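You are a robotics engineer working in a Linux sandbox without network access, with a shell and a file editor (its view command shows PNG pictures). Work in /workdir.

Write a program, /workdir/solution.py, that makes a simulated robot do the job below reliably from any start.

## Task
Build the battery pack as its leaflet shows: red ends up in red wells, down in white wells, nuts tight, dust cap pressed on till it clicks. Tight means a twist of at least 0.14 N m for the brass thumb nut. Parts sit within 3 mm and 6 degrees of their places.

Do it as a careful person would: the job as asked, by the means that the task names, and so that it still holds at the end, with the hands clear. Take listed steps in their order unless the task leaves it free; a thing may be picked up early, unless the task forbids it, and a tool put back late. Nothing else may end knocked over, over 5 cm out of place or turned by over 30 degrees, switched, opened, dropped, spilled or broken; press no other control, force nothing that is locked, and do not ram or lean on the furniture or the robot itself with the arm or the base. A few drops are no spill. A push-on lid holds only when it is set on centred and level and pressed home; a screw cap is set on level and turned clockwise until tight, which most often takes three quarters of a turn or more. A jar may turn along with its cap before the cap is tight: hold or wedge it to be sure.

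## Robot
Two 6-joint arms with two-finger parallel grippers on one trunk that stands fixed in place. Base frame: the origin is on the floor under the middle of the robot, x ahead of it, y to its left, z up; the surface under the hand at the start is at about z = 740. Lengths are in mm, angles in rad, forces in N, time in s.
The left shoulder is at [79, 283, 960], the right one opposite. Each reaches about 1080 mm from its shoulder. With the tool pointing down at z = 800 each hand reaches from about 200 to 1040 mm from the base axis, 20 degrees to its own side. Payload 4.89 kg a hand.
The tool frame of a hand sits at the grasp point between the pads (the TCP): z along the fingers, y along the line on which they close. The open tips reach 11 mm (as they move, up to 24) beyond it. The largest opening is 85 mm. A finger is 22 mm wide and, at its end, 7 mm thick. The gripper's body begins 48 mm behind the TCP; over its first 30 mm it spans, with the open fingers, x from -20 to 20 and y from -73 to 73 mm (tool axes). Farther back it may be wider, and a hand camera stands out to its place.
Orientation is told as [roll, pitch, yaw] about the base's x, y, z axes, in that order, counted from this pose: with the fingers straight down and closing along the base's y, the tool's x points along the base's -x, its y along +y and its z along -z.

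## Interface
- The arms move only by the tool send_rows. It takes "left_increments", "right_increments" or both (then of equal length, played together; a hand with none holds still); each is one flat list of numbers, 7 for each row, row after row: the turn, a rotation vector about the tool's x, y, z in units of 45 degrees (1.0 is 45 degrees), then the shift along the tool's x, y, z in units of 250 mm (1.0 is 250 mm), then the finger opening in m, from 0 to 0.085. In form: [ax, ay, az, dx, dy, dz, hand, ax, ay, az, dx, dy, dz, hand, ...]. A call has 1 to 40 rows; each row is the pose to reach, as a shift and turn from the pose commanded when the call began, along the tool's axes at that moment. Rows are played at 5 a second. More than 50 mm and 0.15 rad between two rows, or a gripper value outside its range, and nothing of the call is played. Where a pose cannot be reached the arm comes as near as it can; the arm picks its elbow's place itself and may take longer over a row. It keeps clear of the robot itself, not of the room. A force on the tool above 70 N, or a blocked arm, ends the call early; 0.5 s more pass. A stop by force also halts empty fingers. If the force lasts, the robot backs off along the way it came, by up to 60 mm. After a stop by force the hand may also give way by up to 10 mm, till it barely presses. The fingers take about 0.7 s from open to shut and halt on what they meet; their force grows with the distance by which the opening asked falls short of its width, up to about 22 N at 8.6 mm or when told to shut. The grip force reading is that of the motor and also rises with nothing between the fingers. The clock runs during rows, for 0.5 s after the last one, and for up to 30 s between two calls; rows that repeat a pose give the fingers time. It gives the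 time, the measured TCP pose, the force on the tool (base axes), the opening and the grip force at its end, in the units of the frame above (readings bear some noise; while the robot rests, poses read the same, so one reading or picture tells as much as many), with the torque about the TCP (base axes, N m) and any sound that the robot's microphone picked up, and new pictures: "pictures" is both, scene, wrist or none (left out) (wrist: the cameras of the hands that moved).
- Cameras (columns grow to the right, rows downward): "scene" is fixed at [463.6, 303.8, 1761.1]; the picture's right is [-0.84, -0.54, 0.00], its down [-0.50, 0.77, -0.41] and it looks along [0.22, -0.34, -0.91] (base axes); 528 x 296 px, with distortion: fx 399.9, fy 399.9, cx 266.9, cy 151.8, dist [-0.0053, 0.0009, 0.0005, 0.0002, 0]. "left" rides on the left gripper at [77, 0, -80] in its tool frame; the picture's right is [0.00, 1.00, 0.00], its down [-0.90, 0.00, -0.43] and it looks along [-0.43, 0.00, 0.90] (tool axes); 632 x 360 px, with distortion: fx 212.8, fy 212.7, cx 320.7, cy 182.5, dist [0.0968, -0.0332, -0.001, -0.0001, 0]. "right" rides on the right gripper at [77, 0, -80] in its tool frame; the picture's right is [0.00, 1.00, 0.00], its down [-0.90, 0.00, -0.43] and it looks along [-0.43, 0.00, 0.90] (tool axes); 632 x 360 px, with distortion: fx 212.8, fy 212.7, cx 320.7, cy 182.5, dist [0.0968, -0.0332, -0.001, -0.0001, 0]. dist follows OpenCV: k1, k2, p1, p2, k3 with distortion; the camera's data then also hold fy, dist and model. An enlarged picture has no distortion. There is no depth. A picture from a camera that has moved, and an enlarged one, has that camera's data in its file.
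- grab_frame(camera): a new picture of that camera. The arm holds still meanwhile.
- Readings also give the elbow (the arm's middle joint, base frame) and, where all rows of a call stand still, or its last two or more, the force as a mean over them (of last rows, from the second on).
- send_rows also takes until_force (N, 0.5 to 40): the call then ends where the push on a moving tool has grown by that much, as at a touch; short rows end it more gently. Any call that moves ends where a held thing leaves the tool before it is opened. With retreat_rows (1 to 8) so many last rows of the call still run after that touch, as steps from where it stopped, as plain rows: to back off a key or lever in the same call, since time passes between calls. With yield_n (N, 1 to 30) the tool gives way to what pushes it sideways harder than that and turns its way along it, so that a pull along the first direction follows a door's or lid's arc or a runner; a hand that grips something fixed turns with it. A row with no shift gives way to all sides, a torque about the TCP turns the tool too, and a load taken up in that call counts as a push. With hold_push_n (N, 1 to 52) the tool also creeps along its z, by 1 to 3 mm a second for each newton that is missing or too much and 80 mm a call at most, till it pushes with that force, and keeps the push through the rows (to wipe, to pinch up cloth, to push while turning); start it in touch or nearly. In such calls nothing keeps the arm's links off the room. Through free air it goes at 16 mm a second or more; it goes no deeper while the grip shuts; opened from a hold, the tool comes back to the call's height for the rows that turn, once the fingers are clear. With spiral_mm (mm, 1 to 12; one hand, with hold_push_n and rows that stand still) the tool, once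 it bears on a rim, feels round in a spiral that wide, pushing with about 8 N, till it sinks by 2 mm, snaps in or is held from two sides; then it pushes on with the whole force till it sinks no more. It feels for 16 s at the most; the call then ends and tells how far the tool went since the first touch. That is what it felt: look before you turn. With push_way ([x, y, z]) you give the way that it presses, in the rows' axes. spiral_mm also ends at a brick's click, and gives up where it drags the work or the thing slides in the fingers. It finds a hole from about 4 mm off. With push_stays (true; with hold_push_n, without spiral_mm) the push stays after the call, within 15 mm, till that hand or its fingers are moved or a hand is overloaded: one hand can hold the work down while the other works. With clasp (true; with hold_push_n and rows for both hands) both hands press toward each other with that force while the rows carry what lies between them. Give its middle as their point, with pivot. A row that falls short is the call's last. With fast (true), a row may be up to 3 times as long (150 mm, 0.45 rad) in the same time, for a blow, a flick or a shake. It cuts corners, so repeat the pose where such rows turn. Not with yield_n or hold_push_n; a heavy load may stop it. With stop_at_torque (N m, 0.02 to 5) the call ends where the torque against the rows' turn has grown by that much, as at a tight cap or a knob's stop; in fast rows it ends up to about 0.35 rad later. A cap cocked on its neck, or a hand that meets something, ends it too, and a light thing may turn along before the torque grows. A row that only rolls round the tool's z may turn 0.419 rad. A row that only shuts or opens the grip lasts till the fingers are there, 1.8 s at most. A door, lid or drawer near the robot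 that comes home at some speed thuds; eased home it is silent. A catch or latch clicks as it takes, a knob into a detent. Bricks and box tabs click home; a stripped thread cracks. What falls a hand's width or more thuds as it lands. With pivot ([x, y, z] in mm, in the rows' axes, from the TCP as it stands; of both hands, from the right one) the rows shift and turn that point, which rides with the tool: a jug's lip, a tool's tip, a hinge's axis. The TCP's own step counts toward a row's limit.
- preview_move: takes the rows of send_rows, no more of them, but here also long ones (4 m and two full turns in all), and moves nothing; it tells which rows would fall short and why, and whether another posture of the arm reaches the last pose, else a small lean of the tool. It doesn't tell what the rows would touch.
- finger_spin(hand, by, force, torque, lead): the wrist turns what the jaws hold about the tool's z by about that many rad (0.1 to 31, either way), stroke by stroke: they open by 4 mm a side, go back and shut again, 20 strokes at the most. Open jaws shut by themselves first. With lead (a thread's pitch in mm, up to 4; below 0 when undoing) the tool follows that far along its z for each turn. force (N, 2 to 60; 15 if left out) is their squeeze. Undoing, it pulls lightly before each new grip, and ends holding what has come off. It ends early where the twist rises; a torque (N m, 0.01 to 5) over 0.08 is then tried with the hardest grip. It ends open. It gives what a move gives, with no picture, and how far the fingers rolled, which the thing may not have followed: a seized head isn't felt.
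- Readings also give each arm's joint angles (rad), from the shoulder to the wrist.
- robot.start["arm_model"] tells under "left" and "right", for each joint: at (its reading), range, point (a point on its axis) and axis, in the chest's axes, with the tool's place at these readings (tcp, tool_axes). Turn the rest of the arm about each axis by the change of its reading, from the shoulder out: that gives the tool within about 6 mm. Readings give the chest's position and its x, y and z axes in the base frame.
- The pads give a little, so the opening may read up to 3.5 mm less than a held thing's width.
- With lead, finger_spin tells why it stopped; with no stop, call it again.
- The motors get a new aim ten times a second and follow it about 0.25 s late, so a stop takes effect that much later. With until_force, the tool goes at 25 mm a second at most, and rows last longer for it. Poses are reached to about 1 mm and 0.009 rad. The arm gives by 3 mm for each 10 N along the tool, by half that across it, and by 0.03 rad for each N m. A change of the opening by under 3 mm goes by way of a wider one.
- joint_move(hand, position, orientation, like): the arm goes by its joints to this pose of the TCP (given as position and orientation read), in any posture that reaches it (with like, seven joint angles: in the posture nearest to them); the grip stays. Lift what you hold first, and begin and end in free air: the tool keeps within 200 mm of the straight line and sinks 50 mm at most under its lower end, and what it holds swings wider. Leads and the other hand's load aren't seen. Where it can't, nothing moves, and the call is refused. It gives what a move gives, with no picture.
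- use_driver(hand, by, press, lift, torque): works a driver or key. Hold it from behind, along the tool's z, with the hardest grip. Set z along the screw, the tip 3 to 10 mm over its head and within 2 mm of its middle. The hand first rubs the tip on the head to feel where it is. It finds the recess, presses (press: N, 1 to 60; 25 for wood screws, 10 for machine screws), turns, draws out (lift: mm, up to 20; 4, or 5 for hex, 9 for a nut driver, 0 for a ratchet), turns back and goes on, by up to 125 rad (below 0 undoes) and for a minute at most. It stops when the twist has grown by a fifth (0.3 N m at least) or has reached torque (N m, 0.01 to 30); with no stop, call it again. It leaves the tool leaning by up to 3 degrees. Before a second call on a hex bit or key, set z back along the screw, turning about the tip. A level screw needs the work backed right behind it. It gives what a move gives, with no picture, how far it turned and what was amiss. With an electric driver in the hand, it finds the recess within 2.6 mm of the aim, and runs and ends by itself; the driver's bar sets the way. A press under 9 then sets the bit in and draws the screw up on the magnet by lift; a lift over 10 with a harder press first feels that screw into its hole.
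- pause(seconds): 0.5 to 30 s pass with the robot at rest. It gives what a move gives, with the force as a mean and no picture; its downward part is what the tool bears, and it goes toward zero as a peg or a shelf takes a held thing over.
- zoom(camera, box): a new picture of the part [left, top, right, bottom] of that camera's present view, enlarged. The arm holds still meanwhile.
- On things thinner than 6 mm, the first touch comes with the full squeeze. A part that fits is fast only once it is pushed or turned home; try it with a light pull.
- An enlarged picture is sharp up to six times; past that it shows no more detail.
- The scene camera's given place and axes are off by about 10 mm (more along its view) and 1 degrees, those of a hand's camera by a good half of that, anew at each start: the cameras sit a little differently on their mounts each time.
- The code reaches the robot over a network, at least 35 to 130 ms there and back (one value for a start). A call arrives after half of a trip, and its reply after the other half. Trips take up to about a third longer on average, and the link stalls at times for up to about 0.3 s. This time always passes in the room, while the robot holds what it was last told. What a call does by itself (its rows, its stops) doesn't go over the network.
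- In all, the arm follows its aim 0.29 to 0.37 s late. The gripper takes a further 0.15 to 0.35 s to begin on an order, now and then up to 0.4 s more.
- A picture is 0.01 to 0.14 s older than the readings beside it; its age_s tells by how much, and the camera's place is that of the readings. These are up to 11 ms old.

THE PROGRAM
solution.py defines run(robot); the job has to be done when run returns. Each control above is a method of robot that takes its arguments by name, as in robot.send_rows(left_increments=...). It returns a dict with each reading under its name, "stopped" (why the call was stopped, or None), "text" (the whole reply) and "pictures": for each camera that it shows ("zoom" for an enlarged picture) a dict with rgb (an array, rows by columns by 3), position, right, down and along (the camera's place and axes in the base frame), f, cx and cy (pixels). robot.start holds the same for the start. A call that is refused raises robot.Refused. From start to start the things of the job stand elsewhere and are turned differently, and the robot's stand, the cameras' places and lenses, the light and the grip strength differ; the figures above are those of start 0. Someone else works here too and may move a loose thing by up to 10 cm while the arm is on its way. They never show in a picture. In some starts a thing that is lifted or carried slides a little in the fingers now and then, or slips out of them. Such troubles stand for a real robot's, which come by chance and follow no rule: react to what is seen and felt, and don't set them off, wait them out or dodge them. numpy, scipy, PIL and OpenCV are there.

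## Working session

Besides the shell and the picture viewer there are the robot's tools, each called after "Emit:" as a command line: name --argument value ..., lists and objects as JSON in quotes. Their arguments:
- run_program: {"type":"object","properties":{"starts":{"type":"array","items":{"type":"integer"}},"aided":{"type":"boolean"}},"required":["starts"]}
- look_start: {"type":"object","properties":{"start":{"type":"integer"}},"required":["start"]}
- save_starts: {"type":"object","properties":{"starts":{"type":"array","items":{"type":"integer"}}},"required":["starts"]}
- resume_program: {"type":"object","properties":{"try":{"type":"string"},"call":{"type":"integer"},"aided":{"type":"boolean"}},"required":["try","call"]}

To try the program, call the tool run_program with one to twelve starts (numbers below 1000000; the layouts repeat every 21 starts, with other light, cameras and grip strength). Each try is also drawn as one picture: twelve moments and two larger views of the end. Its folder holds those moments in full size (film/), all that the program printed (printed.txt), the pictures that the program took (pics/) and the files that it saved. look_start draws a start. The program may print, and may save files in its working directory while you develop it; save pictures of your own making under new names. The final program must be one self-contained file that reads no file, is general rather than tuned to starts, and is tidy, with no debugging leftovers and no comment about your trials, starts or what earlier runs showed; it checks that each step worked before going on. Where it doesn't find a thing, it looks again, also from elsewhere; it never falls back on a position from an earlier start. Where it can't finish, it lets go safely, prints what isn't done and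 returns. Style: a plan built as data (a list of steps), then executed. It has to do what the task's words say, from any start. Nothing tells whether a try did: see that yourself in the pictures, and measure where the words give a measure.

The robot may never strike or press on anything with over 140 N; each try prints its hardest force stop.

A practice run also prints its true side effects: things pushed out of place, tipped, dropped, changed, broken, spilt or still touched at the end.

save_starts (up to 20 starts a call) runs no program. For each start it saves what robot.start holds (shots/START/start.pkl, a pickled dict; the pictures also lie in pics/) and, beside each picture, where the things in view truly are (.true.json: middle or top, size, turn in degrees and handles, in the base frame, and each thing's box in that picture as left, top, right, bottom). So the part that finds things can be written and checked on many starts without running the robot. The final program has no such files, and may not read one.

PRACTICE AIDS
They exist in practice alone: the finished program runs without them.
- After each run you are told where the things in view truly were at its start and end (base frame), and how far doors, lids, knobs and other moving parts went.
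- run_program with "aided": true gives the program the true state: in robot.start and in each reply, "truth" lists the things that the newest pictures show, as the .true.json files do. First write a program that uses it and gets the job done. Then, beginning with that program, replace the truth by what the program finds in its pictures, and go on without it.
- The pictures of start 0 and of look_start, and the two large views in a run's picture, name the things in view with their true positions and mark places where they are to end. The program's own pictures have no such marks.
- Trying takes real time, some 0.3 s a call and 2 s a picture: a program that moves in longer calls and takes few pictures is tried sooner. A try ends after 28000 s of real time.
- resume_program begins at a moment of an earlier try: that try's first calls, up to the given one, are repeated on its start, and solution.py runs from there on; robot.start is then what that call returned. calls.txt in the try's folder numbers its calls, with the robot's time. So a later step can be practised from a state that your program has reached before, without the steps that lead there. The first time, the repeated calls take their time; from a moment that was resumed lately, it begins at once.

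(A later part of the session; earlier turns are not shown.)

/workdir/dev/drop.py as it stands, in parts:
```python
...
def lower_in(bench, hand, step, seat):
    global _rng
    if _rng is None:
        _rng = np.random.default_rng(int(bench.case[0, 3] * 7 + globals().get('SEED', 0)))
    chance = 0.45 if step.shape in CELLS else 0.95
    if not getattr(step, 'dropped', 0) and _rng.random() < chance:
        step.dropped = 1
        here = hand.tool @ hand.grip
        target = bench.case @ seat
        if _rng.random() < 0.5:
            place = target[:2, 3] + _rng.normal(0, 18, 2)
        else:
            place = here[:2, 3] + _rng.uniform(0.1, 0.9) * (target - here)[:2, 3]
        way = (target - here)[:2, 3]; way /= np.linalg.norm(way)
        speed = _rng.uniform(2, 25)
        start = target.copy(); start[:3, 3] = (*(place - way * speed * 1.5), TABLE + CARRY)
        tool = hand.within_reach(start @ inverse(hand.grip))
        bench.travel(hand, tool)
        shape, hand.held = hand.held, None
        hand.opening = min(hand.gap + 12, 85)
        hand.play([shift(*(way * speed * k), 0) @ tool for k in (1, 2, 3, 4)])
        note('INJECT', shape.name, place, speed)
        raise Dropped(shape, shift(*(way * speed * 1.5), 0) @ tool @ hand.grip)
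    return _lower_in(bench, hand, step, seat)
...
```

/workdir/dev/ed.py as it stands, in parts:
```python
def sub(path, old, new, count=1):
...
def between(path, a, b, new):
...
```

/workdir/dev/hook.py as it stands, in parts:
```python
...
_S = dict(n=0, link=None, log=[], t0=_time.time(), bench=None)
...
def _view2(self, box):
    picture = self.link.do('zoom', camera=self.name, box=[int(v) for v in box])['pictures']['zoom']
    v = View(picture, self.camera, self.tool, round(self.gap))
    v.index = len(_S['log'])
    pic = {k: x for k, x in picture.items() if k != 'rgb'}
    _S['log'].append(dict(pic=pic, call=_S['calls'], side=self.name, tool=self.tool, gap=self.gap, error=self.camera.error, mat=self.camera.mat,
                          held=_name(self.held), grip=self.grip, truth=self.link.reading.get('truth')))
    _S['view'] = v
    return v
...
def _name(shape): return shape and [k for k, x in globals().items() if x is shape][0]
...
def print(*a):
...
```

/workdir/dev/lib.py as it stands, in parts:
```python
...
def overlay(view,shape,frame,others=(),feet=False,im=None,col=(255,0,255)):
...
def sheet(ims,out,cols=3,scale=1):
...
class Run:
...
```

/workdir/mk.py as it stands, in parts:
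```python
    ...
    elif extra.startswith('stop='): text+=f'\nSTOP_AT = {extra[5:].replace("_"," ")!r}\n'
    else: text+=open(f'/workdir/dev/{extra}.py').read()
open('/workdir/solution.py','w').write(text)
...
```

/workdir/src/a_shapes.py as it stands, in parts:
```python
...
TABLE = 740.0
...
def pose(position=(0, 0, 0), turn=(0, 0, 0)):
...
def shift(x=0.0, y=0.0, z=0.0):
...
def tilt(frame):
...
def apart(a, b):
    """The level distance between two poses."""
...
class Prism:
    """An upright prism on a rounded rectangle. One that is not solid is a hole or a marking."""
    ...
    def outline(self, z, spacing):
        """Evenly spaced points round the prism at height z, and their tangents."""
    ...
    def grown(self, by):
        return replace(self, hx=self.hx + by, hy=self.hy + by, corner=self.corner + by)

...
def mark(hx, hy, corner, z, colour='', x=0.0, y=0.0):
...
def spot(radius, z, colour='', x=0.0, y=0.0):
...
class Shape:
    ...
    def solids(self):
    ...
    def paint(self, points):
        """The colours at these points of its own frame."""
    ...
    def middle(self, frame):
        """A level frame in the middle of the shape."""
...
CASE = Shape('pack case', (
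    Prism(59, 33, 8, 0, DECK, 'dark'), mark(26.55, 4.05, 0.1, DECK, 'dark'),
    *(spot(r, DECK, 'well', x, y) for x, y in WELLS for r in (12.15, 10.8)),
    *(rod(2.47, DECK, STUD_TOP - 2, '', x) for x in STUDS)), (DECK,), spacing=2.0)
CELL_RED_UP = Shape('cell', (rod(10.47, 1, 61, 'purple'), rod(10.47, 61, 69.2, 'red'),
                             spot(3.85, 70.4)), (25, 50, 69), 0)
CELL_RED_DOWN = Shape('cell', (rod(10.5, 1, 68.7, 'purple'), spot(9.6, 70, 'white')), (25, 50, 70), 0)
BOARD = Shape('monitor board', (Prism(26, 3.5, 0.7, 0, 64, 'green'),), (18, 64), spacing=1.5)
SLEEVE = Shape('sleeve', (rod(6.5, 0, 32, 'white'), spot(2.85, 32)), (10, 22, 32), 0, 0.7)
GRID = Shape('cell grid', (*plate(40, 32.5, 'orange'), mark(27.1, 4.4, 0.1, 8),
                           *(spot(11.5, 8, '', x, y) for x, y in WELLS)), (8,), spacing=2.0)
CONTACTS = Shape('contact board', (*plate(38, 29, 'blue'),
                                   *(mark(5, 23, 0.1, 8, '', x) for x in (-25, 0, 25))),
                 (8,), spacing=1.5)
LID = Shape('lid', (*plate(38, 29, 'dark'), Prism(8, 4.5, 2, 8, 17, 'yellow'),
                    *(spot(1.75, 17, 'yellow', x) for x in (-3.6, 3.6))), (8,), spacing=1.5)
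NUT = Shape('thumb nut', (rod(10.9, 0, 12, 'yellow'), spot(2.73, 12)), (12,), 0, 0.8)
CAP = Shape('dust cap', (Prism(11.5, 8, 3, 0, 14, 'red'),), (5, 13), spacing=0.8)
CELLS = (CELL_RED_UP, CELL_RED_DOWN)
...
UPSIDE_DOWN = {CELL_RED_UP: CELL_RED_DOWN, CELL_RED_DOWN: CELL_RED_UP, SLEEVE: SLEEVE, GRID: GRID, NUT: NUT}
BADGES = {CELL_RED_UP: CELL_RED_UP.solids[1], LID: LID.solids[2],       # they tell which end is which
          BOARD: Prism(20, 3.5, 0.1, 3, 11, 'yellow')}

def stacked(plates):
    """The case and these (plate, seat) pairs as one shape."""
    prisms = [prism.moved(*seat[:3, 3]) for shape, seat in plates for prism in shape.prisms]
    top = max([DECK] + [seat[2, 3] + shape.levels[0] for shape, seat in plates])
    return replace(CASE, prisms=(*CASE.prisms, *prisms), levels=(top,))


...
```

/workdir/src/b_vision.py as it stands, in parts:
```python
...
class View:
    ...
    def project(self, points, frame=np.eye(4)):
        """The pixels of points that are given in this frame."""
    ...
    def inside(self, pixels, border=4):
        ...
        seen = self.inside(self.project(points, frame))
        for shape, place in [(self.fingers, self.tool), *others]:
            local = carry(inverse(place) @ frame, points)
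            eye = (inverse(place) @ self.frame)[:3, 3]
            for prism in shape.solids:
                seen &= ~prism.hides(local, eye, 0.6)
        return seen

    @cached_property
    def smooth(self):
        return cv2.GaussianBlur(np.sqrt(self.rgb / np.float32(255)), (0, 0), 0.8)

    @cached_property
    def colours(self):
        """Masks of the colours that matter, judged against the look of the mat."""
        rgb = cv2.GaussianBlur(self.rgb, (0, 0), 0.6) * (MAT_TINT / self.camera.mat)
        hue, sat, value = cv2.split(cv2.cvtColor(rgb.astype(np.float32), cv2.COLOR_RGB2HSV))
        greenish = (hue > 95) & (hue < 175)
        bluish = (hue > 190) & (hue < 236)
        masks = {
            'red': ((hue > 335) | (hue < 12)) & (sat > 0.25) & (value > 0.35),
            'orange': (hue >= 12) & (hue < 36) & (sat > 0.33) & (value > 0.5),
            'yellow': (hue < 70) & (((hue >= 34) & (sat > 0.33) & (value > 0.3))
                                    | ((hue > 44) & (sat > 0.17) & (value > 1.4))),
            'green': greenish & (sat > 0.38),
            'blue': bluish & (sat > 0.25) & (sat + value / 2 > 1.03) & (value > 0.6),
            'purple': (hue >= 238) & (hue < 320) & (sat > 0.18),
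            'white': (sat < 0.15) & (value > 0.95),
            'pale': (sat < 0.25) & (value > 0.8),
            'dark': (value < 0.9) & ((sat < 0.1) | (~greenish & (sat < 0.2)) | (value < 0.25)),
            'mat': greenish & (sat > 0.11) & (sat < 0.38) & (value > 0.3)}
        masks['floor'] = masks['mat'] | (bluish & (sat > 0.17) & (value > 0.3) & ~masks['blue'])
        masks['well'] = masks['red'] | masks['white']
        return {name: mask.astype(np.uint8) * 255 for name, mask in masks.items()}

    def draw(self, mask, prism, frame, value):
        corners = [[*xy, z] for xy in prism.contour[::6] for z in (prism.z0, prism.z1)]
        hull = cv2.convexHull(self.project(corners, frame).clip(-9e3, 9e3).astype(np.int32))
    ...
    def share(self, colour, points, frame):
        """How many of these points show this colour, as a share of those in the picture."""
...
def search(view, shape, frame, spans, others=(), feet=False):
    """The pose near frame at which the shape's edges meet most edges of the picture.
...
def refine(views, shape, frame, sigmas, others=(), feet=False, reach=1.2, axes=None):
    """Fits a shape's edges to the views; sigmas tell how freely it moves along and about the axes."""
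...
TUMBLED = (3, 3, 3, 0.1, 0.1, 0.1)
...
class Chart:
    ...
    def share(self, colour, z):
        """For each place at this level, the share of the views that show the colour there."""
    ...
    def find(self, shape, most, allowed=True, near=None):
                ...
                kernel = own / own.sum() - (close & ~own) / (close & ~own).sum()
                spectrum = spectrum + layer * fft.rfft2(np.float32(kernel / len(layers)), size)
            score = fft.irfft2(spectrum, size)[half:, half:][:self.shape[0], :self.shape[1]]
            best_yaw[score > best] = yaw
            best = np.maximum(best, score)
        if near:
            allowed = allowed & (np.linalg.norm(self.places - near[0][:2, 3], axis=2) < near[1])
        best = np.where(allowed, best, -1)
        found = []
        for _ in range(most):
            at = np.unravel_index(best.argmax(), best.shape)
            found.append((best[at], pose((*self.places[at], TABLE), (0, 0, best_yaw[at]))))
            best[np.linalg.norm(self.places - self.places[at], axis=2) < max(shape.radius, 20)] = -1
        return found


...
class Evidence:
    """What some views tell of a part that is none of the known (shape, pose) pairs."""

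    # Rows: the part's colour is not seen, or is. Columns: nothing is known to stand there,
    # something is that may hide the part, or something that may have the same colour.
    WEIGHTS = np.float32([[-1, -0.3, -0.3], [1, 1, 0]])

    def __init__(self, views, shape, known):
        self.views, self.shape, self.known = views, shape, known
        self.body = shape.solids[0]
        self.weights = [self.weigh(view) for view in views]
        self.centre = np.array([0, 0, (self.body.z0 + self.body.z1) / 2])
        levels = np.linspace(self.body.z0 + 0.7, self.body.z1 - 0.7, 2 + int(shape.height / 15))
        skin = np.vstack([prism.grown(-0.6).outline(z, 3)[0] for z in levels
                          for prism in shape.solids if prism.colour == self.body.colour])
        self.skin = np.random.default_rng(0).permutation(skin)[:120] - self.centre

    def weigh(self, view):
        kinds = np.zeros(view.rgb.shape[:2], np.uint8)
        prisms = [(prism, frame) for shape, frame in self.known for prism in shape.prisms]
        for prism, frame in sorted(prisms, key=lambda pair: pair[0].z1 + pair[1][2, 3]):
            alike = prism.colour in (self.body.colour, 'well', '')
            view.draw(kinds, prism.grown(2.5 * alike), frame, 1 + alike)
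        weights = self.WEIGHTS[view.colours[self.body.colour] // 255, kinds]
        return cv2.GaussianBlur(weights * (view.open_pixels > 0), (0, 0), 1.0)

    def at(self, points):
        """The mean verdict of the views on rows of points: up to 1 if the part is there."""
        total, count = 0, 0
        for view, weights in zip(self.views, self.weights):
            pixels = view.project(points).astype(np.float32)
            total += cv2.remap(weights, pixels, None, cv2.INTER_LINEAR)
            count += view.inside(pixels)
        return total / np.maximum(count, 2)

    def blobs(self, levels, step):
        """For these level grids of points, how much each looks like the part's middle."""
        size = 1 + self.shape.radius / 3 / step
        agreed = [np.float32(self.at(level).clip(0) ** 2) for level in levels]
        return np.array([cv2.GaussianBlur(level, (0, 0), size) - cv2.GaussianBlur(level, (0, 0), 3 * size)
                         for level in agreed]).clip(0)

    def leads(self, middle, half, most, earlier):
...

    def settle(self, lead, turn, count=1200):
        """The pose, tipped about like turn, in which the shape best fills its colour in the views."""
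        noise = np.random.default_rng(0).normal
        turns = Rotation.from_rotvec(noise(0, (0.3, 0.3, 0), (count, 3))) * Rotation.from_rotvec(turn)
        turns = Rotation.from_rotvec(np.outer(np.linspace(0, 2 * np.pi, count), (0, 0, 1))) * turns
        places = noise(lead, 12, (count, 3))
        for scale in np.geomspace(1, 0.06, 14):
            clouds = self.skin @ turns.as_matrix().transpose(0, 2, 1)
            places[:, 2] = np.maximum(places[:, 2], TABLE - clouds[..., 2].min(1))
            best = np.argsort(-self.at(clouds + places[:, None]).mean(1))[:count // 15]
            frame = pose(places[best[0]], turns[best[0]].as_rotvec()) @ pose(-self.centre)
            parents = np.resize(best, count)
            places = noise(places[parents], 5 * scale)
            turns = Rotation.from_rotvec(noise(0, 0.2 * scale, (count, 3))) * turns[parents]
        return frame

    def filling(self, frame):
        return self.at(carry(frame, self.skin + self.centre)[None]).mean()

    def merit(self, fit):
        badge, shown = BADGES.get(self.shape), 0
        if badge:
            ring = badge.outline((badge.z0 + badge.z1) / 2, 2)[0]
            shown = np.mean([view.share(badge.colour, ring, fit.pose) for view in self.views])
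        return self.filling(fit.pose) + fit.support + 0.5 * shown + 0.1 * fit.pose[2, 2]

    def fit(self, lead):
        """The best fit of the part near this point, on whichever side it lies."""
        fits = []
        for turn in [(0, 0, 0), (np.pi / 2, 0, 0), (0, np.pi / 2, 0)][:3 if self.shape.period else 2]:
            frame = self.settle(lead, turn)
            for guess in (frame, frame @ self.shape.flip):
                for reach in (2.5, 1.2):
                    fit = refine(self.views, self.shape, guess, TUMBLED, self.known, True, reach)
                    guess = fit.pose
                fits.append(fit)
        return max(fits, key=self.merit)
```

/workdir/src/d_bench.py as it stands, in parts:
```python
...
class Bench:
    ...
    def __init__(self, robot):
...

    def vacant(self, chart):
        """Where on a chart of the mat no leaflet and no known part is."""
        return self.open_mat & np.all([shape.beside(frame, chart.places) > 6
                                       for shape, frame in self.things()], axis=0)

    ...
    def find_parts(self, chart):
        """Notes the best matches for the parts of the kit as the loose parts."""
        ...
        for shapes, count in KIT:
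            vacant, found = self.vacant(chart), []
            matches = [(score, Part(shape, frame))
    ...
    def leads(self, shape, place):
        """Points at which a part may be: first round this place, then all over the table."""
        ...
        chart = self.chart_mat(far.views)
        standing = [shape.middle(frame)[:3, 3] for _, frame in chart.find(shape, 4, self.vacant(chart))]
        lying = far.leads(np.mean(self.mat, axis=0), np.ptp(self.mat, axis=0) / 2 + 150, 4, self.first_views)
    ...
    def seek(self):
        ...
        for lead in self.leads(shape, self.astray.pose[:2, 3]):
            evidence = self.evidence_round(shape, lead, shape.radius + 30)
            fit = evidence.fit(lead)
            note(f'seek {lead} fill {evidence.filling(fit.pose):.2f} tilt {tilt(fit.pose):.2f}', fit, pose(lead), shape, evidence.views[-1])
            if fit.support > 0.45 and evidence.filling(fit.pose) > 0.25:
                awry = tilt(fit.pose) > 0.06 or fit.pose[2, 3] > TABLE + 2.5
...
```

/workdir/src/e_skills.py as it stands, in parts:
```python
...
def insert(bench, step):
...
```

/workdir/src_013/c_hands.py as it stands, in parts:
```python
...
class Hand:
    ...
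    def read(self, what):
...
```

View /workdir/v/a.png

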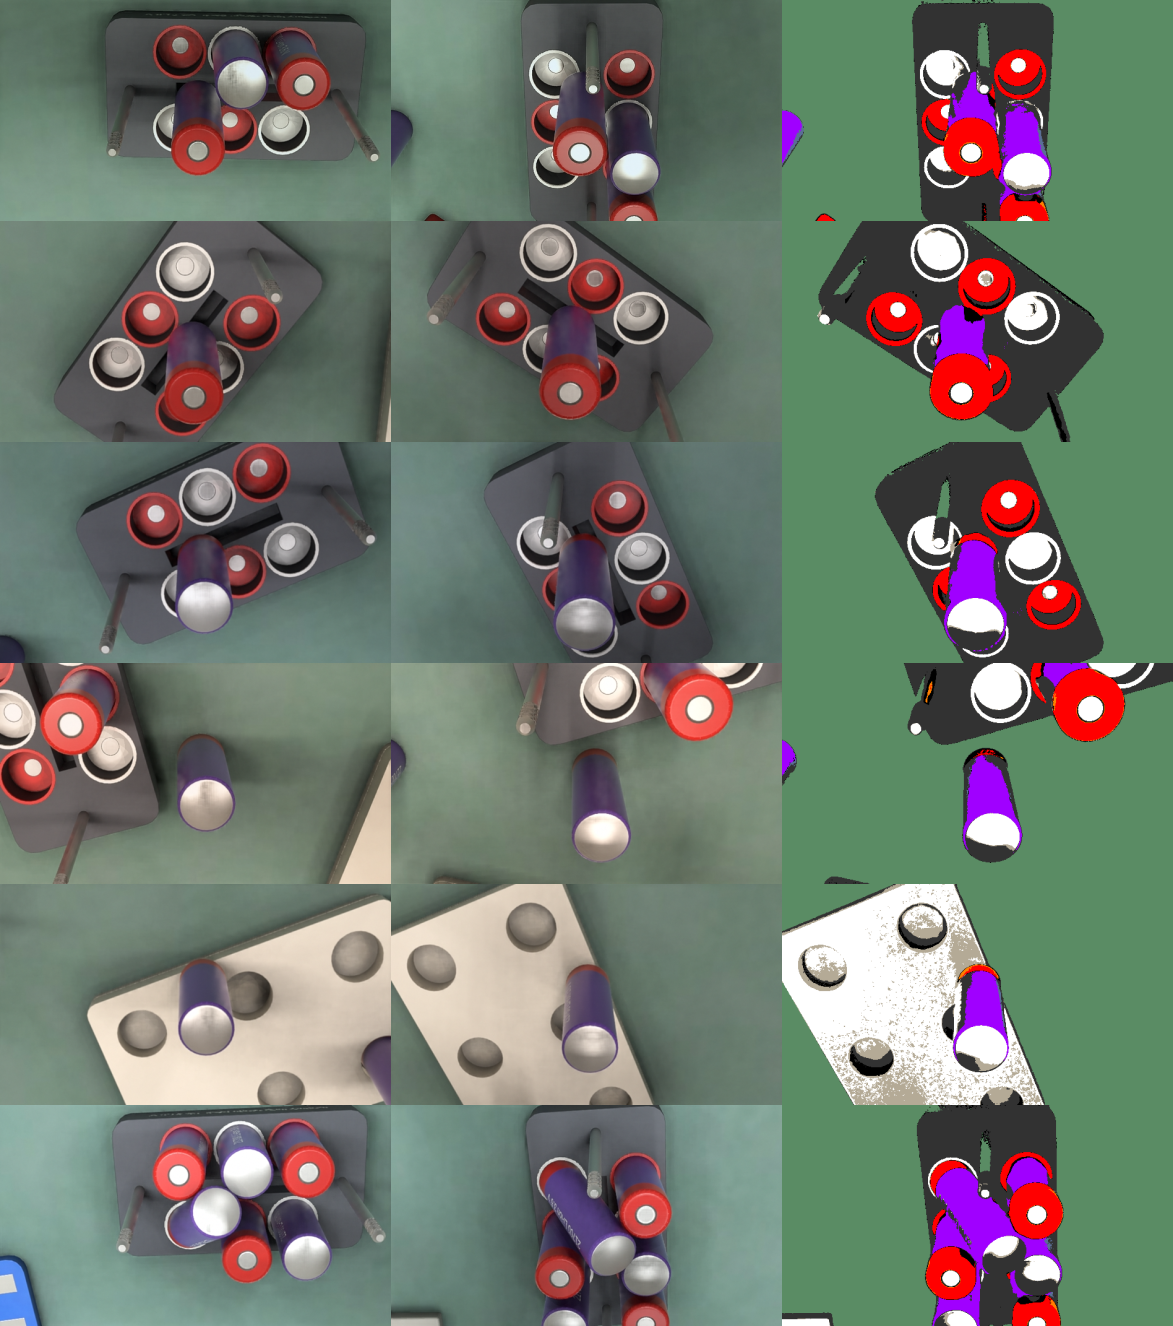

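```bash
cd /workdir && cat > /tmp/e4.py <<'EOF'
import sys; sys.path.insert(0,'/workdir/dev')
from ed import *
A,B,C,D,E,F=['src/'+n for n in('a_shapes.py','b_vision.py','c_hands.py','d_bench.py','e_skills.py','f_plan.py')]
sub(A,"corner=self.corner + by)","corner=max(self.corner + by, 0.1))")
sub(A,'''    @cached_property
    def flip(self):
        """The half turn that stands its main body on its head."""
        return shift(z=self.solids[0].z0 + self.solids[0].z1) @ pose(turn=(np.pi, 0, 0))
''','''    @cached_property
    def surface(self):
        """Some points on its coloured faces, with their normals and their colours."""
        rings = []
        for prism in self.solids:
            for z in np.linspace(prism.z0 + 1, prism.z1 - 1, 2 + int((prism.z1 - prism.z0) / 12)):
                points, tangents = prism.grown(-0.1).outline(z, 3)
                rings.append((points, np.cross(tangents, (0, 0, 1))))
            for inset, (z, up) in itertools.product((1.5, 3), ((prism.z0, -1), (prism.z1, 1))):
                points = prism.grown(-inset).outline(z, 3)[0]
                rings.append((points, np.tile([0, 0, up], (len(points), 1))))
        points, normals = (np.vstack(column) for column in zip(*rings))
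        colours = self.paint(points)
        showing = np.flatnonzero((colours != '') & (self.paint(points + 0.5 * normals) == ''))
        some = np.random.default_rng(0).permutation(showing)[:160]
        return points[some], normals[some], colours[some]

    @cached_property
    def flip(self):
        """The half turn that stands its main body on its head."""
        return shift(z=self.solids[0].z0 + self.solids[0].z1) @ pose(turn=(np.pi, 0, 0))
''')
sub(A,'''                             spot(3.85, 70.4)), (25, 50, 69), 0)''','''                             spot(3.85, 70.4), spot(9.6, 1, 'white')), (25, 50, 69), 0)''')
sub(A,"(Prism(11.5, 8, 3, 0, 14, 'red'),), (5, 13)","(Prism(11.5, 8, 3, 0, 14, 'red'), mark(8.3, 4.8, 2, 0, 'red')), (5, 13)")
between(A,"BADGES = {","\n\ndef stacked","GOLD_CONTACTS = Prism(20, 3.5, 0.1, 3, 11, 'yellow')        # at the board's foot\n")
between(B,'    def __init__(self, views, shape, known):','    def blobs(','''    def __init__(self, views, shape, known):
        self.views, self.shape, self.known = views, shape, known
        self.points, self.normals, colours = shape.surface
        names = sorted(set(colours), key=lambda name: name != shape.solids[0].colour)
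        self.channels = np.array([names.index(colour) for colour in colours])
        self.weights = [np.dstack([self.weigh(view, name) for name in names]) for view in views]

    def weigh(self, view, colour):
        kinds = np.zeros(view.rgb.shape[:2], np.uint8)
        prisms = [(prism, frame) for shape, frame in self.known for prism in shape.prisms]
        for prism, frame in sorted(prisms, key=lambda pair: pair[0].z1 + pair[1][2, 3]):
            alike = prism.colour in (colour, 'well', '')
            view.draw(kinds, prism.grown(2.0 * alike), frame, 1 + alike)
        weights = self.WEIGHTS[view.colours[colour] // 255, kinds]
        return cv2.GaussianBlur(weights * (view.open_pixels > 0), (0, 0), 1.0)

    def verdicts(self, points):
        """For each view: its weights at rows of points, colour by colour, and which points it holds."""
        for view, weights in zip(self.views, self.weights):
            pixels = view.project(points).astype(np.float32)
            yield view, np.atleast_3d(cv2.remap(weights, pixels, None, cv2.INTER_LINEAR)), view.inside(pixels)

    def filling(self, frames):
        """For each pose, how well the faces that the cameras would see show their colours: up to 1."""
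        turns = frames[:, :3, :3].transpose(0, 2, 1)
        points, normals = self.points @ turns + frames[:, None, :3, 3], self.normals @ turns
        levels, total, count = (normals * points).sum(2), 0, 0
        for view, weights, _ in self.verdicts(points):
            facing = ((normals @ view.frame[:3, 3] - levels) / 60).clip(0, 1)
            total += (facing * weights[:, np.arange(len(self.channels)), self.channels]).sum(1)
            count += facing.sum(1)
        return total / count

''')
sub(B,'''        agreed = [np.float32(self.at(level).clip(0) ** 2) for level in levels]
        return np.array([cv2.GaussianBlur(level, (0, 0), size) - cv2.GaussianBlur(level, (0, 0), 3 * size)
                         for level in agreed]).clip(0)
''','''        scores = []
        for level in levels:
            total, count = np.sum([(weights[..., 0].clip(0), held)
                                   for _, weights, held in self.verdicts(level)], axis=0)
            agreed = (total / np.maximum(count, 2)) ** 3
            scores.append(cv2.GaussianBlur(agreed, (0, 0), size) - cv2.GaussianBlur(agreed, (0, 0), 3 * size))
        return np.clip(scores, 0, None)
''')
between(B,'    def settle(','','''    def settle(self, lead, turn, count=1200):
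        """The pose, tipped about like turn, in which the shape best fills its colours in the views."""
        noise, centre = np.random.default_rng(0).normal, np.array([0, 0, self.shape.height / 2])
        turns = Rotation.from_rotvec(noise(0, (0.25, 0.25, 0), (count, 3))) * Rotation.from_rotvec(turn)
        turns = Rotation.from_rotvec(np.outer(np.linspace(0, 2 * np.pi, count), (0, 0, 1))) * turns
        places = noise(lead, (10, 10, 16), (count, 3))
        frames = np.tile(np.eye(4), (count, 1, 1))
        for scale in np.geomspace(1, 0.06, 14):
            frames[:, :3, :3] = turns.as_matrix()
            lowest = (frames[:, 2, :3] @ (self.points - centre).T).min(1)
            places[:, 2] = np.maximum(places[:, 2], TABLE - lowest)
            frames[:, :3, 3] = places - frames[:, :3, :3] @ centre
            parents = np.resize(np.argsort(-self.filling(frames))[:count // 15], count)
            places = noise(places[parents], 5 * scale)
            turns = Rotation.from_rotvec(noise(0, 0.2 * scale, (count, 3))) * turns[parents]
        return frames[parents[0]]

    def merit(self, fit):
        merit = self.filling(fit.pose[None])[0] + fit.support + 0.05 * fit.pose[2, 2]
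        if self.shape is BOARD:
            contacts = GOLD_CONTACTS.outline(7, 2)[0]
            merit += np.mean([view.share(GOLD_CONTACTS.colour, contacts, fit.pose) for view in self.views])
        return merit

    def fit(self, lead):
        """The best fit of the part near this point, on whichever side it lies."""
        turns = [(0, 0, 0), (np.pi / 2, 0, 0), (np.pi, 0, 0) if self.shape in CELLS else (0, np.pi / 2, 0)]
        fits = []
        for frame in (self.settle(lead, turn) for turn in turns):
            for guess in (frame, frame @ self.shape.flip):
                for reach in (2.5, 1.2):
                    fit = refine(self.views, self.shape, guess, TUMBLED, self.known, True, reach)
                    guess = fit.pose
                fits.append(fit)
        return max(fits, key=self.merit)
''')
sub(D,"fill {evidence.filling(fit.pose):.2f}","fill {evidence.filling(fit.pose[None])[0]:.2f}")
sub(D,"evidence.filling(fit.pose) > 0.25","evidence.filling(fit.pose[None])[0] > 0.12")
sub(D,"def vacant(self, chart):","def vacant(self, chart, margin):")
sub(D,"chart.places) > 6\n                                       for shape","chart.places) > margin\n                                       for shape")
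sub(D,"self.vacant(chart), []","self.vacant(chart, 6), []")
sub(D,"self.vacant(chart))]","self.vacant(chart, 16))]")
open('/workdir/dev/lib.py','a').write('''
NAMES={'case':CASE,'purple':CELL_RED_UP,'monitor':BOARD,'sleeve':SLEEVE,'grid':GRID,'contact':CONTACTS,'lid':LID,'nut':NUT,'cap':CAP}
def true_things(T):
    out=[]
    for t in T:
        sh=[s for k,s in NAMES.items() if k in t['name']][0]
        if sh is CELL_RED_UP and t['tilt']>170: sh=CELL_RED_DOWN
        h=107 if sh is CASE else 70 if sh in CELLS else sh.height
        out.append((sh,pose((*t['centre'][:2],t['centre'][2]-h/2),(0,0,np.radians(t['yaw']))),t))
    return out
''')
EOF
python3 /tmp/e4.py; cat > dev/k2.py <<'EOF'
from lib import *
import re
np.set_printoptions(precision=1,suppress=True,linewidth=200)
ims=[]
for run in sys.argv[1:]:
    R=Run(run);log=open(R.dir+'/log.txt').read().split('nowhere')[0].splitlines()
    for k,l in enumerate(log):
        if 'INJECT' not in l: continue
        place=np.array(re.findall(r'\[(.*?)\]',l)[0].split(),float)
        s=next(x for x in log[k:] if ' seek ' in x); i=int(re.search(r' v(\d+) ',s)[1])
        things=true_things(R.L[i]['truth'])
        first=true_things([t for e in R.L[:10] for t in e['truth']])
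        cand=[x for x in things if x[0] in CELLS and not(abs(x[2]['centre'][2]-780)<1 and x[2]['tilt'] in (0,180)) and not any(np.allclose(x[2]['centre'],y[2]['centre'],atol=2) for y in first)]
        st=cand[0];known=[x[:2] for x in things if x is not st]
        t0=time.time()
        L=Evidence([R[j] for j in range(i-7,i-3)],CELL_RED_UP,known).leads(place,150,2,[R[j] for j in range(10)])
        t1=time.time()
        ev=Evidence([R[j] for j in range(i-3,i+1)],CELL_RED_UP,known)
        f=ev.fit(L[0])
        print(run,st[2]['centre'],st[2]['tilt'],'leads',[l-st[2]['centre'] for l in L],'fit',CELL_RED_UP.middle(f.pose)[:3,3]-st[2]['centre'],round(np.degrees(tilt(f.pose))),f'sup {f.support:.2f} fill {ev.filling(f.pose[None])[0]:.2f} t {t1-t0:.1f} {time.time()-t1:.1f}')
EOF
cd dev; (python3 k2.py 014_start0 014_start6 014_start7 > /tmp/a & python3 k2.py 014_start3 014_start8 014_start9 >/tmp/b; wait); cat /tmp/a /tmp/b
```

```text
014_start0 [671.0, 217.0, 768.0] 90 leads [array([ 2.9, 19.9, -7. ]), array([ -0.1, -22.1,   9. ])] fit [ 0.9 -0.3 -1.2] 75 sup 0.40 fill 0.52 t 10.0 36.1
014_start0 [692.0, 73.0, 751.0] 90 leads [array([-14.7, -12.9,   2. ]), array([15.3, 17.1, -6. ])] fit [ 0.4 -1.  -0.1] 90 sup 0.75 fill 0.53 t 5.2 21.8
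014_start0 [597.0, -59.0, 795.0] 0 leads [array([ -4.3,   2. , -10. ])] fit [-0.4 -0.3 -0.1] 0 sup 0.77 fill 0.24 t 2.7 12.4
014_start6 [706.0, 37.0, 795.0] 0 leads [array([ -7.2,   1.3, -34. ]), array([154.8, -79.7,  62. ])] fit [-0.6 -0.5  0.2] 0 sup 0.73 fill 0.28 t 1.2 10.5
014_start7 [477.0, 44.0, 795.0] 180 leads [array([ -2.4,  -1.9, -34. ])] fit [-0.   0.9  1.8] 180 sup 0.92 fill 0.27 t 1.3 11.9
014_start3 [587.0, -21.0, 751.0] 90 leads [array([-0.3,  7.6,  2. ]), array([-12.3, -31.4,  -6. ])] fit [-0.9 -1.3  0. ] 90 sup 0.80 fill 0.62 t 2.0 32.9
014_start3 [540.0, 58.0, 751.0] 90 leads [array([ 0.2, -1.6,  2. ])] fit [ 0.6 -0.3  0.1] 90 sup 0.79 fill 0.76 t 5.8 25.0
014_start3 [662.0, 26.0, 789.0] 156 leads [array([170.6,  45.7,  20. ]), array([-3.4, -2.3,  4. ])] fit [176.   52.3  -2.8] 44 sup 0.00 fill 0.00 t 2.1 9.9
014_start8 [720.0, 171.0, 775.0] 180 leads [array([  1.4,  -0.6, -22. ])] fit [ 0.6 -0.2  1.1] 180 sup 0.86 fill 0.16 t 1.3 10.8
014_start9 [576.0, 123.0, 792.0] 180 leads [array([ -1.2,  -2.7, -15. ])] fit [-1.2  1.1  1.4] 180 sup 0.87 fill 0.32 t 1.9 13.8
```

```bash
cd /workdir && cat > /tmp/e5.py <<'EOF'
import sys; sys.path.insert(0,'/workdir/dev')
from ed import *
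A,B,C,D,E,F=['src/'+n for n in('a_shapes.py','b_vision.py','c_hands.py','d_bench.py','e_skills.py','f_plan.py')]
between(B,"    # Rows: the part's colour","    def __init__(self, views, shape, known)","")
between(B,'    def weigh(self','    def verdicts','''    def weigh(self, view, colour):
        """For each pixel: 1 if it shows the colour and no known thing explains it, down to -1 for floor."""
        explained = np.zeros(view.rgb.shape[:2], np.uint8)
        prisms = [(prism, frame) for shape, frame in self.known for prism in shape.prisms]
        for prism, frame in sorted(prisms, key=lambda pair: pair[0].z1 + pair[1][2, 3]):
            alike = prism.colour in (colour, 'well', '')
            view.draw(explained, prism.grown(2.0 * alike), frame, int(alike))
        weights = np.select([view.open_pixels == 0, view.colours[colour] > 0, view.colours['floor'] > 0],
                            [0, 1 - explained, -1], -0.3)
        return cv2.GaussianBlur(np.float32(weights), (0, 0), 1.0)

''')
sub(B,"        found = []\n        while len(found) < most and scores.max() > 0.015:","        scores /= 1 + 3 * (((chart.places - middle) / half) ** 2).sum(2)\n        found = []\n        while len(found) < most and scores.max() > 0.003:")
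sub(D,"shape.radius + 30)\n            fit","max(shape.radius, shape.height / 2) + 30)\n            fit")
sub('dev/hook.py',"truth=self.link.reading.get('truth')))","truth=self.link.reading.get('truth'),\n                          known=[(_name(s), f) for s, f in _S['bench'].things()] if _S['bench'] and _S['bench'].case is not None else []))")
sub('dev/drop.py',"chance = 0.45 if","chance = 0.2 if")
open('/workdir/dev/drop.py','a').write('ATTEMPTS = 4\n')
EOF
python3 /tmp/e5.py; cd dev; export OMP_NUM_THREADS=1 OPENBLAS_NUM_THREADS=1; (python3 k2.py 014_start0 014_start6 014_start7 > /tmp/a & python3 k2.py 014_start3 014_start8 014_start9 >/tmp/b; wait); cat /tmp/a /tmp/b
```

```text
014_start0 [671.0, 217.0, 768.0] 90 leads [array([ 2.9, 13.9,  1. ]), array([ -9.1, -25.1,  33. ])] fit [ 1.1 -0.1 -2.6] 73 sup 0.39 fill 0.68 t 1.8 20.0
014_start0 [692.0, 73.0, 751.0] 90 leads [array([-14.7, -12.9,   2. ]), array([15.3, 17.1, -6. ])] fit [ 0.4 -1.  -0.1] 90 sup 0.75 fill 0.60 t 1.0 20.1
014_start0 [597.0, -59.0, 795.0] 0 leads [array([ -4.3,   2. , -10. ])] fit [-0.4 -0.3 -0.1] 0 sup 0.76 fill 0.22 t 12.2 15.7
014_start6 [706.0, 37.0, 795.0] 0 leads [array([ -4.2,  -1.7, -34. ]), array([154.8, -79.7,  62. ])] fit [-0.6 -0.5  0.1] 0 sup 0.74 fill 0.28 t 0.9 10.0
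014_start7 [477.0, 44.0, 795.0] 180 leads [array([ -2.4,  -1.9, -34. ])] fit [-0.   0.9  1.8] 180 sup 0.92 fill 0.29 t 1.9 14.3
014_start3 [587.0, -21.0, 751.0] 90 leads [array([ 2.7, 13.6, 10. ]), array([ -9.3, -25.4,   2. ])] fit [-0.9 -1.3  0. ] 90 sup 0.80 fill 0.74 t 1.3 21.5
014_start3 [540.0, 58.0, 751.0] 90 leads [array([ 3.2, -1.6,  2. ]), array([ 24.2, -37.6, 106. ])] fit [ 0.6 -0.3  0.1] 90 sup 0.78 fill 0.82 t 5.7 14.0
014_start3 [662.0, 26.0, 789.0] 156 leads [array([-3.4, -2.3,  4. ]), array([170.6,  45.7,  20. ])] fit [-5.3  7.2  0.7] 167 sup 0.49 fill 0.18 t 12.4 16.6
014_start8 [720.0, 171.0, 775.0] 180 leads [array([  1.4,  -0.6, -22. ]), array([  4.4, -42.6,  82. ])] fit [ 0.7 -0.2  1.1] 180 sup 0.84 fill 0.35 t 1.0 9.2
014_start9 [576.0, 123.0, 792.0] 180 leads [array([ -1.2,   0.3, -15. ])] fit [-1.2  1.   1.4] 180 sup 0.87 fill 0.53 t 1.0 14.6
```

```bash
cd /workdir/dev && cat > k3.py <<'EOF'
from lib import *
np.set_printoptions(precision=1,suppress=True,linewidth=200)
R=Run('014_start3');i=88
things=true_things(R.L[i]['truth']);known=[x[:2] for x in things if x[2]['centre']!=[662,26,789]]
ev=Evidence([R[j] for j in range(i-3,i+1)],CELL_RED_UP,known)
lead=np.array([658.6,23.7,793])
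tr=pose(lead)@pose((-9.26,8.39,29.35),np.radians([-43.07,154.76,-22.36]))
print('true fill',ev.filling(tr[None]))
for turn in [(0,0,0),(np.pi/2,0,0),(np.pi,0,0)]:
    t0=time.time();f=ev.settle(lead,turn);t1=time.time()
    r=refine(ev.views,CELL_RED_UP,f,TUMBLED,known,True,2.5);t2=time.time()
    print(CELL_RED_UP.middle(f)[:3,3]-(662,26,789),np.degrees(tilt(f)),ev.filling(f[None]),r.support,t1-t0,t2-t1)
sheet([np.dstack([(w[...,0]*127+127).astype(np.uint8)]*3)//2+overlay(v,CELL_RED_UP,tr,known,True)//2 for v,w in zip(ev.views,ev.weights)],'../v/a.png',2,0.7)
EOF
python3 k3.py; uptime
```

```text
true fill [0.1]
[ 4.8 19.7 -9.7] 9.619210474967673 [-0.] 0.4791288566243194 9.533528327941895 0.4103059768676758
[-6.4 34.6 10.4] 126.49978976287274 [0.] 0.24759615384615385 3.3496527671813965 0.40007853507995605
[-5.3  7.3  0.8] 166.96930107694743 [0.2] 0.48633879781420764 3.7530438899993896 0.5969429016113281
 21:17:10 up  5:25,  0 users,  load average: 2.31, 1.84, 1.04
```

View /workdir/v/a.png

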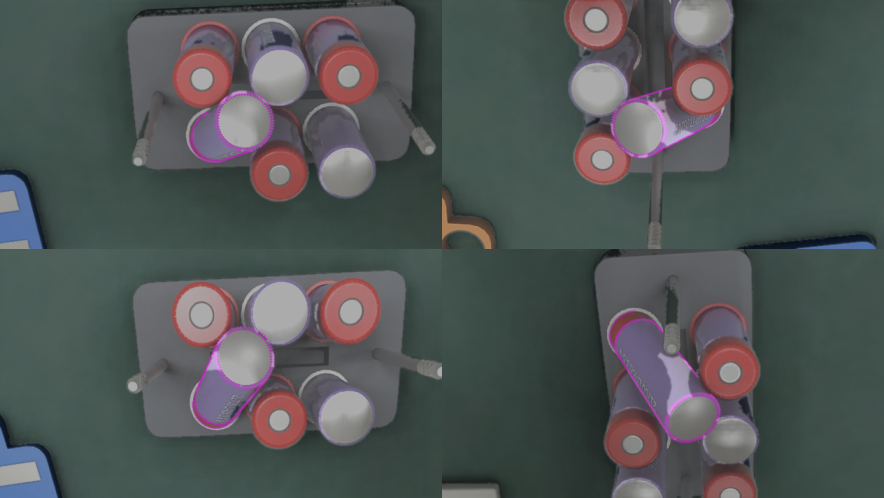

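```bash
cd /workdir && cat > /tmp/e6.py <<'EOF'
import sys; sys.path.insert(0,'/workdir/dev')
from ed import *
A,B,C,D,E,F=['src/'+n for n in('a_shapes.py','b_vision.py','c_hands.py','d_bench.py','e_skills.py','f_plan.py')]
sub(B,"alike = prism.colour in (colour, 'well', '')","alike = colour in self.LOOKS.get(prism.colour, [prism.colour])")
sub(B,"    def __init__(self, views, shape, known)","    LOOKS = {'well': ['red', 'white'], '': ['white', 'dark']}\n\n    def __init__(self, views, shape, known)")
sub(B,"[0, 1 - explained, -1], -0.3)","[0, 1 - 0.75 * explained, -1], -0.3)")
sub(B,"        fits = []\n        for frame in (self.settle","        near = [(shape, frame) for shape, frame in self.known\n                if apart(frame, pose(lead)) < shape.radius + self.shape.radius + 70]\n        fits = []\n        for frame in (self.settle")
sub(B,"TUMBLED, self.known, True","TUMBLED, near, True")
between(D,"            if fit.support > 0.45 and evidence","                awry =","""            middle = shape.middle(fit.pose)[:3, 3]
            known = any(np.linalg.norm(other.middle(frame)[:3, 3] - middle) < 9
                        for other, frame in self.things() if other.name == shape.name)
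            if fit.support > 0.52 and evidence.filling(fit.pose[None])[0] > 0.12 and not known:
""")
EOF
python3 /tmp/e6.py; cd dev; export OMP_NUM_THREADS=1 OPENBLAS_NUM_THREADS=1; (python3 k2.py 014_start0 014_start6 014_start7 > /tmp/a & python3 k2.py 014_start3 014_start8 014_start9 >/tmp/b; wait); cat /tmp/a /tmp/b
```

```text
014_start0 [671.0, 217.0, 768.0] 90 leads [array([ 2.9, 13.9,  1. ]), array([ -9.1, -25.1,  33. ])] fit [ 0.9 -1.5 -3.6] 81 sup 0.50 fill 0.60 t 1.3 14.3
014_start0 [692.0, 73.0, 751.0] 90 leads [array([-14.7, -12.9,   2. ]), array([15.3, 17.1, -6. ])] fit [ 0.4 -1.1 -0. ] 90 sup 0.75 fill 0.60 t 0.9 16.2
014_start0 [597.0, -59.0, 795.0] 0 leads [array([  1.7,  -1. , -26. ])] fit [-0.4 -0.3 -0.1] 0 sup 0.78 fill 0.42 t 5.0 15.0
014_start6 [706.0, 37.0, 795.0] 0 leads [array([ -4.2,   1.3, -34. ]), array([154.8, -79.7,  62. ])] fit [-0.6 -0.5  0.1] 0 sup 0.74 fill 0.49 t 1.2 12.9
014_start7 [477.0, 44.0, 795.0] 180 leads [array([  0.6,   1.1, -18. ])] fit [-0.   0.9  1.8] 180 sup 0.92 fill 0.51 t 1.0 10.1
014_start3 [587.0, -21.0, 751.0] 90 leads [array([ 2.7, 13.6, 10. ]), array([ -9.3, -25.4,   2. ])] fit [-0.9 -1.3  0.1] 90 sup 0.78 fill 0.73 t 1.2 17.8
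014_start3 [540.0, 58.0, 751.0] 90 leads [array([ 3.2, -1.6,  2. ]), array([ 24.2, -37.6, 106. ])] fit [ 0.6 -0.3  0.1] 90 sup 0.78 fill 0.82 t 4.5 11.3
014_start3 [662.0, 26.0, 789.0] 156 leads [array([ 2.6, -8.3, -4. ]), array([170.6,  45.7,  20. ])] fit [ 0.  -0.1  1.4] 156 sup 0.85 fill 0.47 t 5.2 13.8
014_start8 [720.0, 171.0, 775.0] 180 leads [array([  1.4,  -0.6, -22. ]), array([  4.4, -42.6,  82. ])] fit [ 0.6 -0.2  1.1] 180 sup 0.87 fill 0.33 t 1.1 11.8
014_start9 [576.0, 123.0, 792.0] 180 leads [array([ -1.2,   0.3, -15. ])] fit [-1.2  1.   1.4] 180 sup 0.87 fill 0.53 t 1.2 10.3
```

```bash
cd /workdir && python3 mk.py hook drop
```

```text
2061 lines
```

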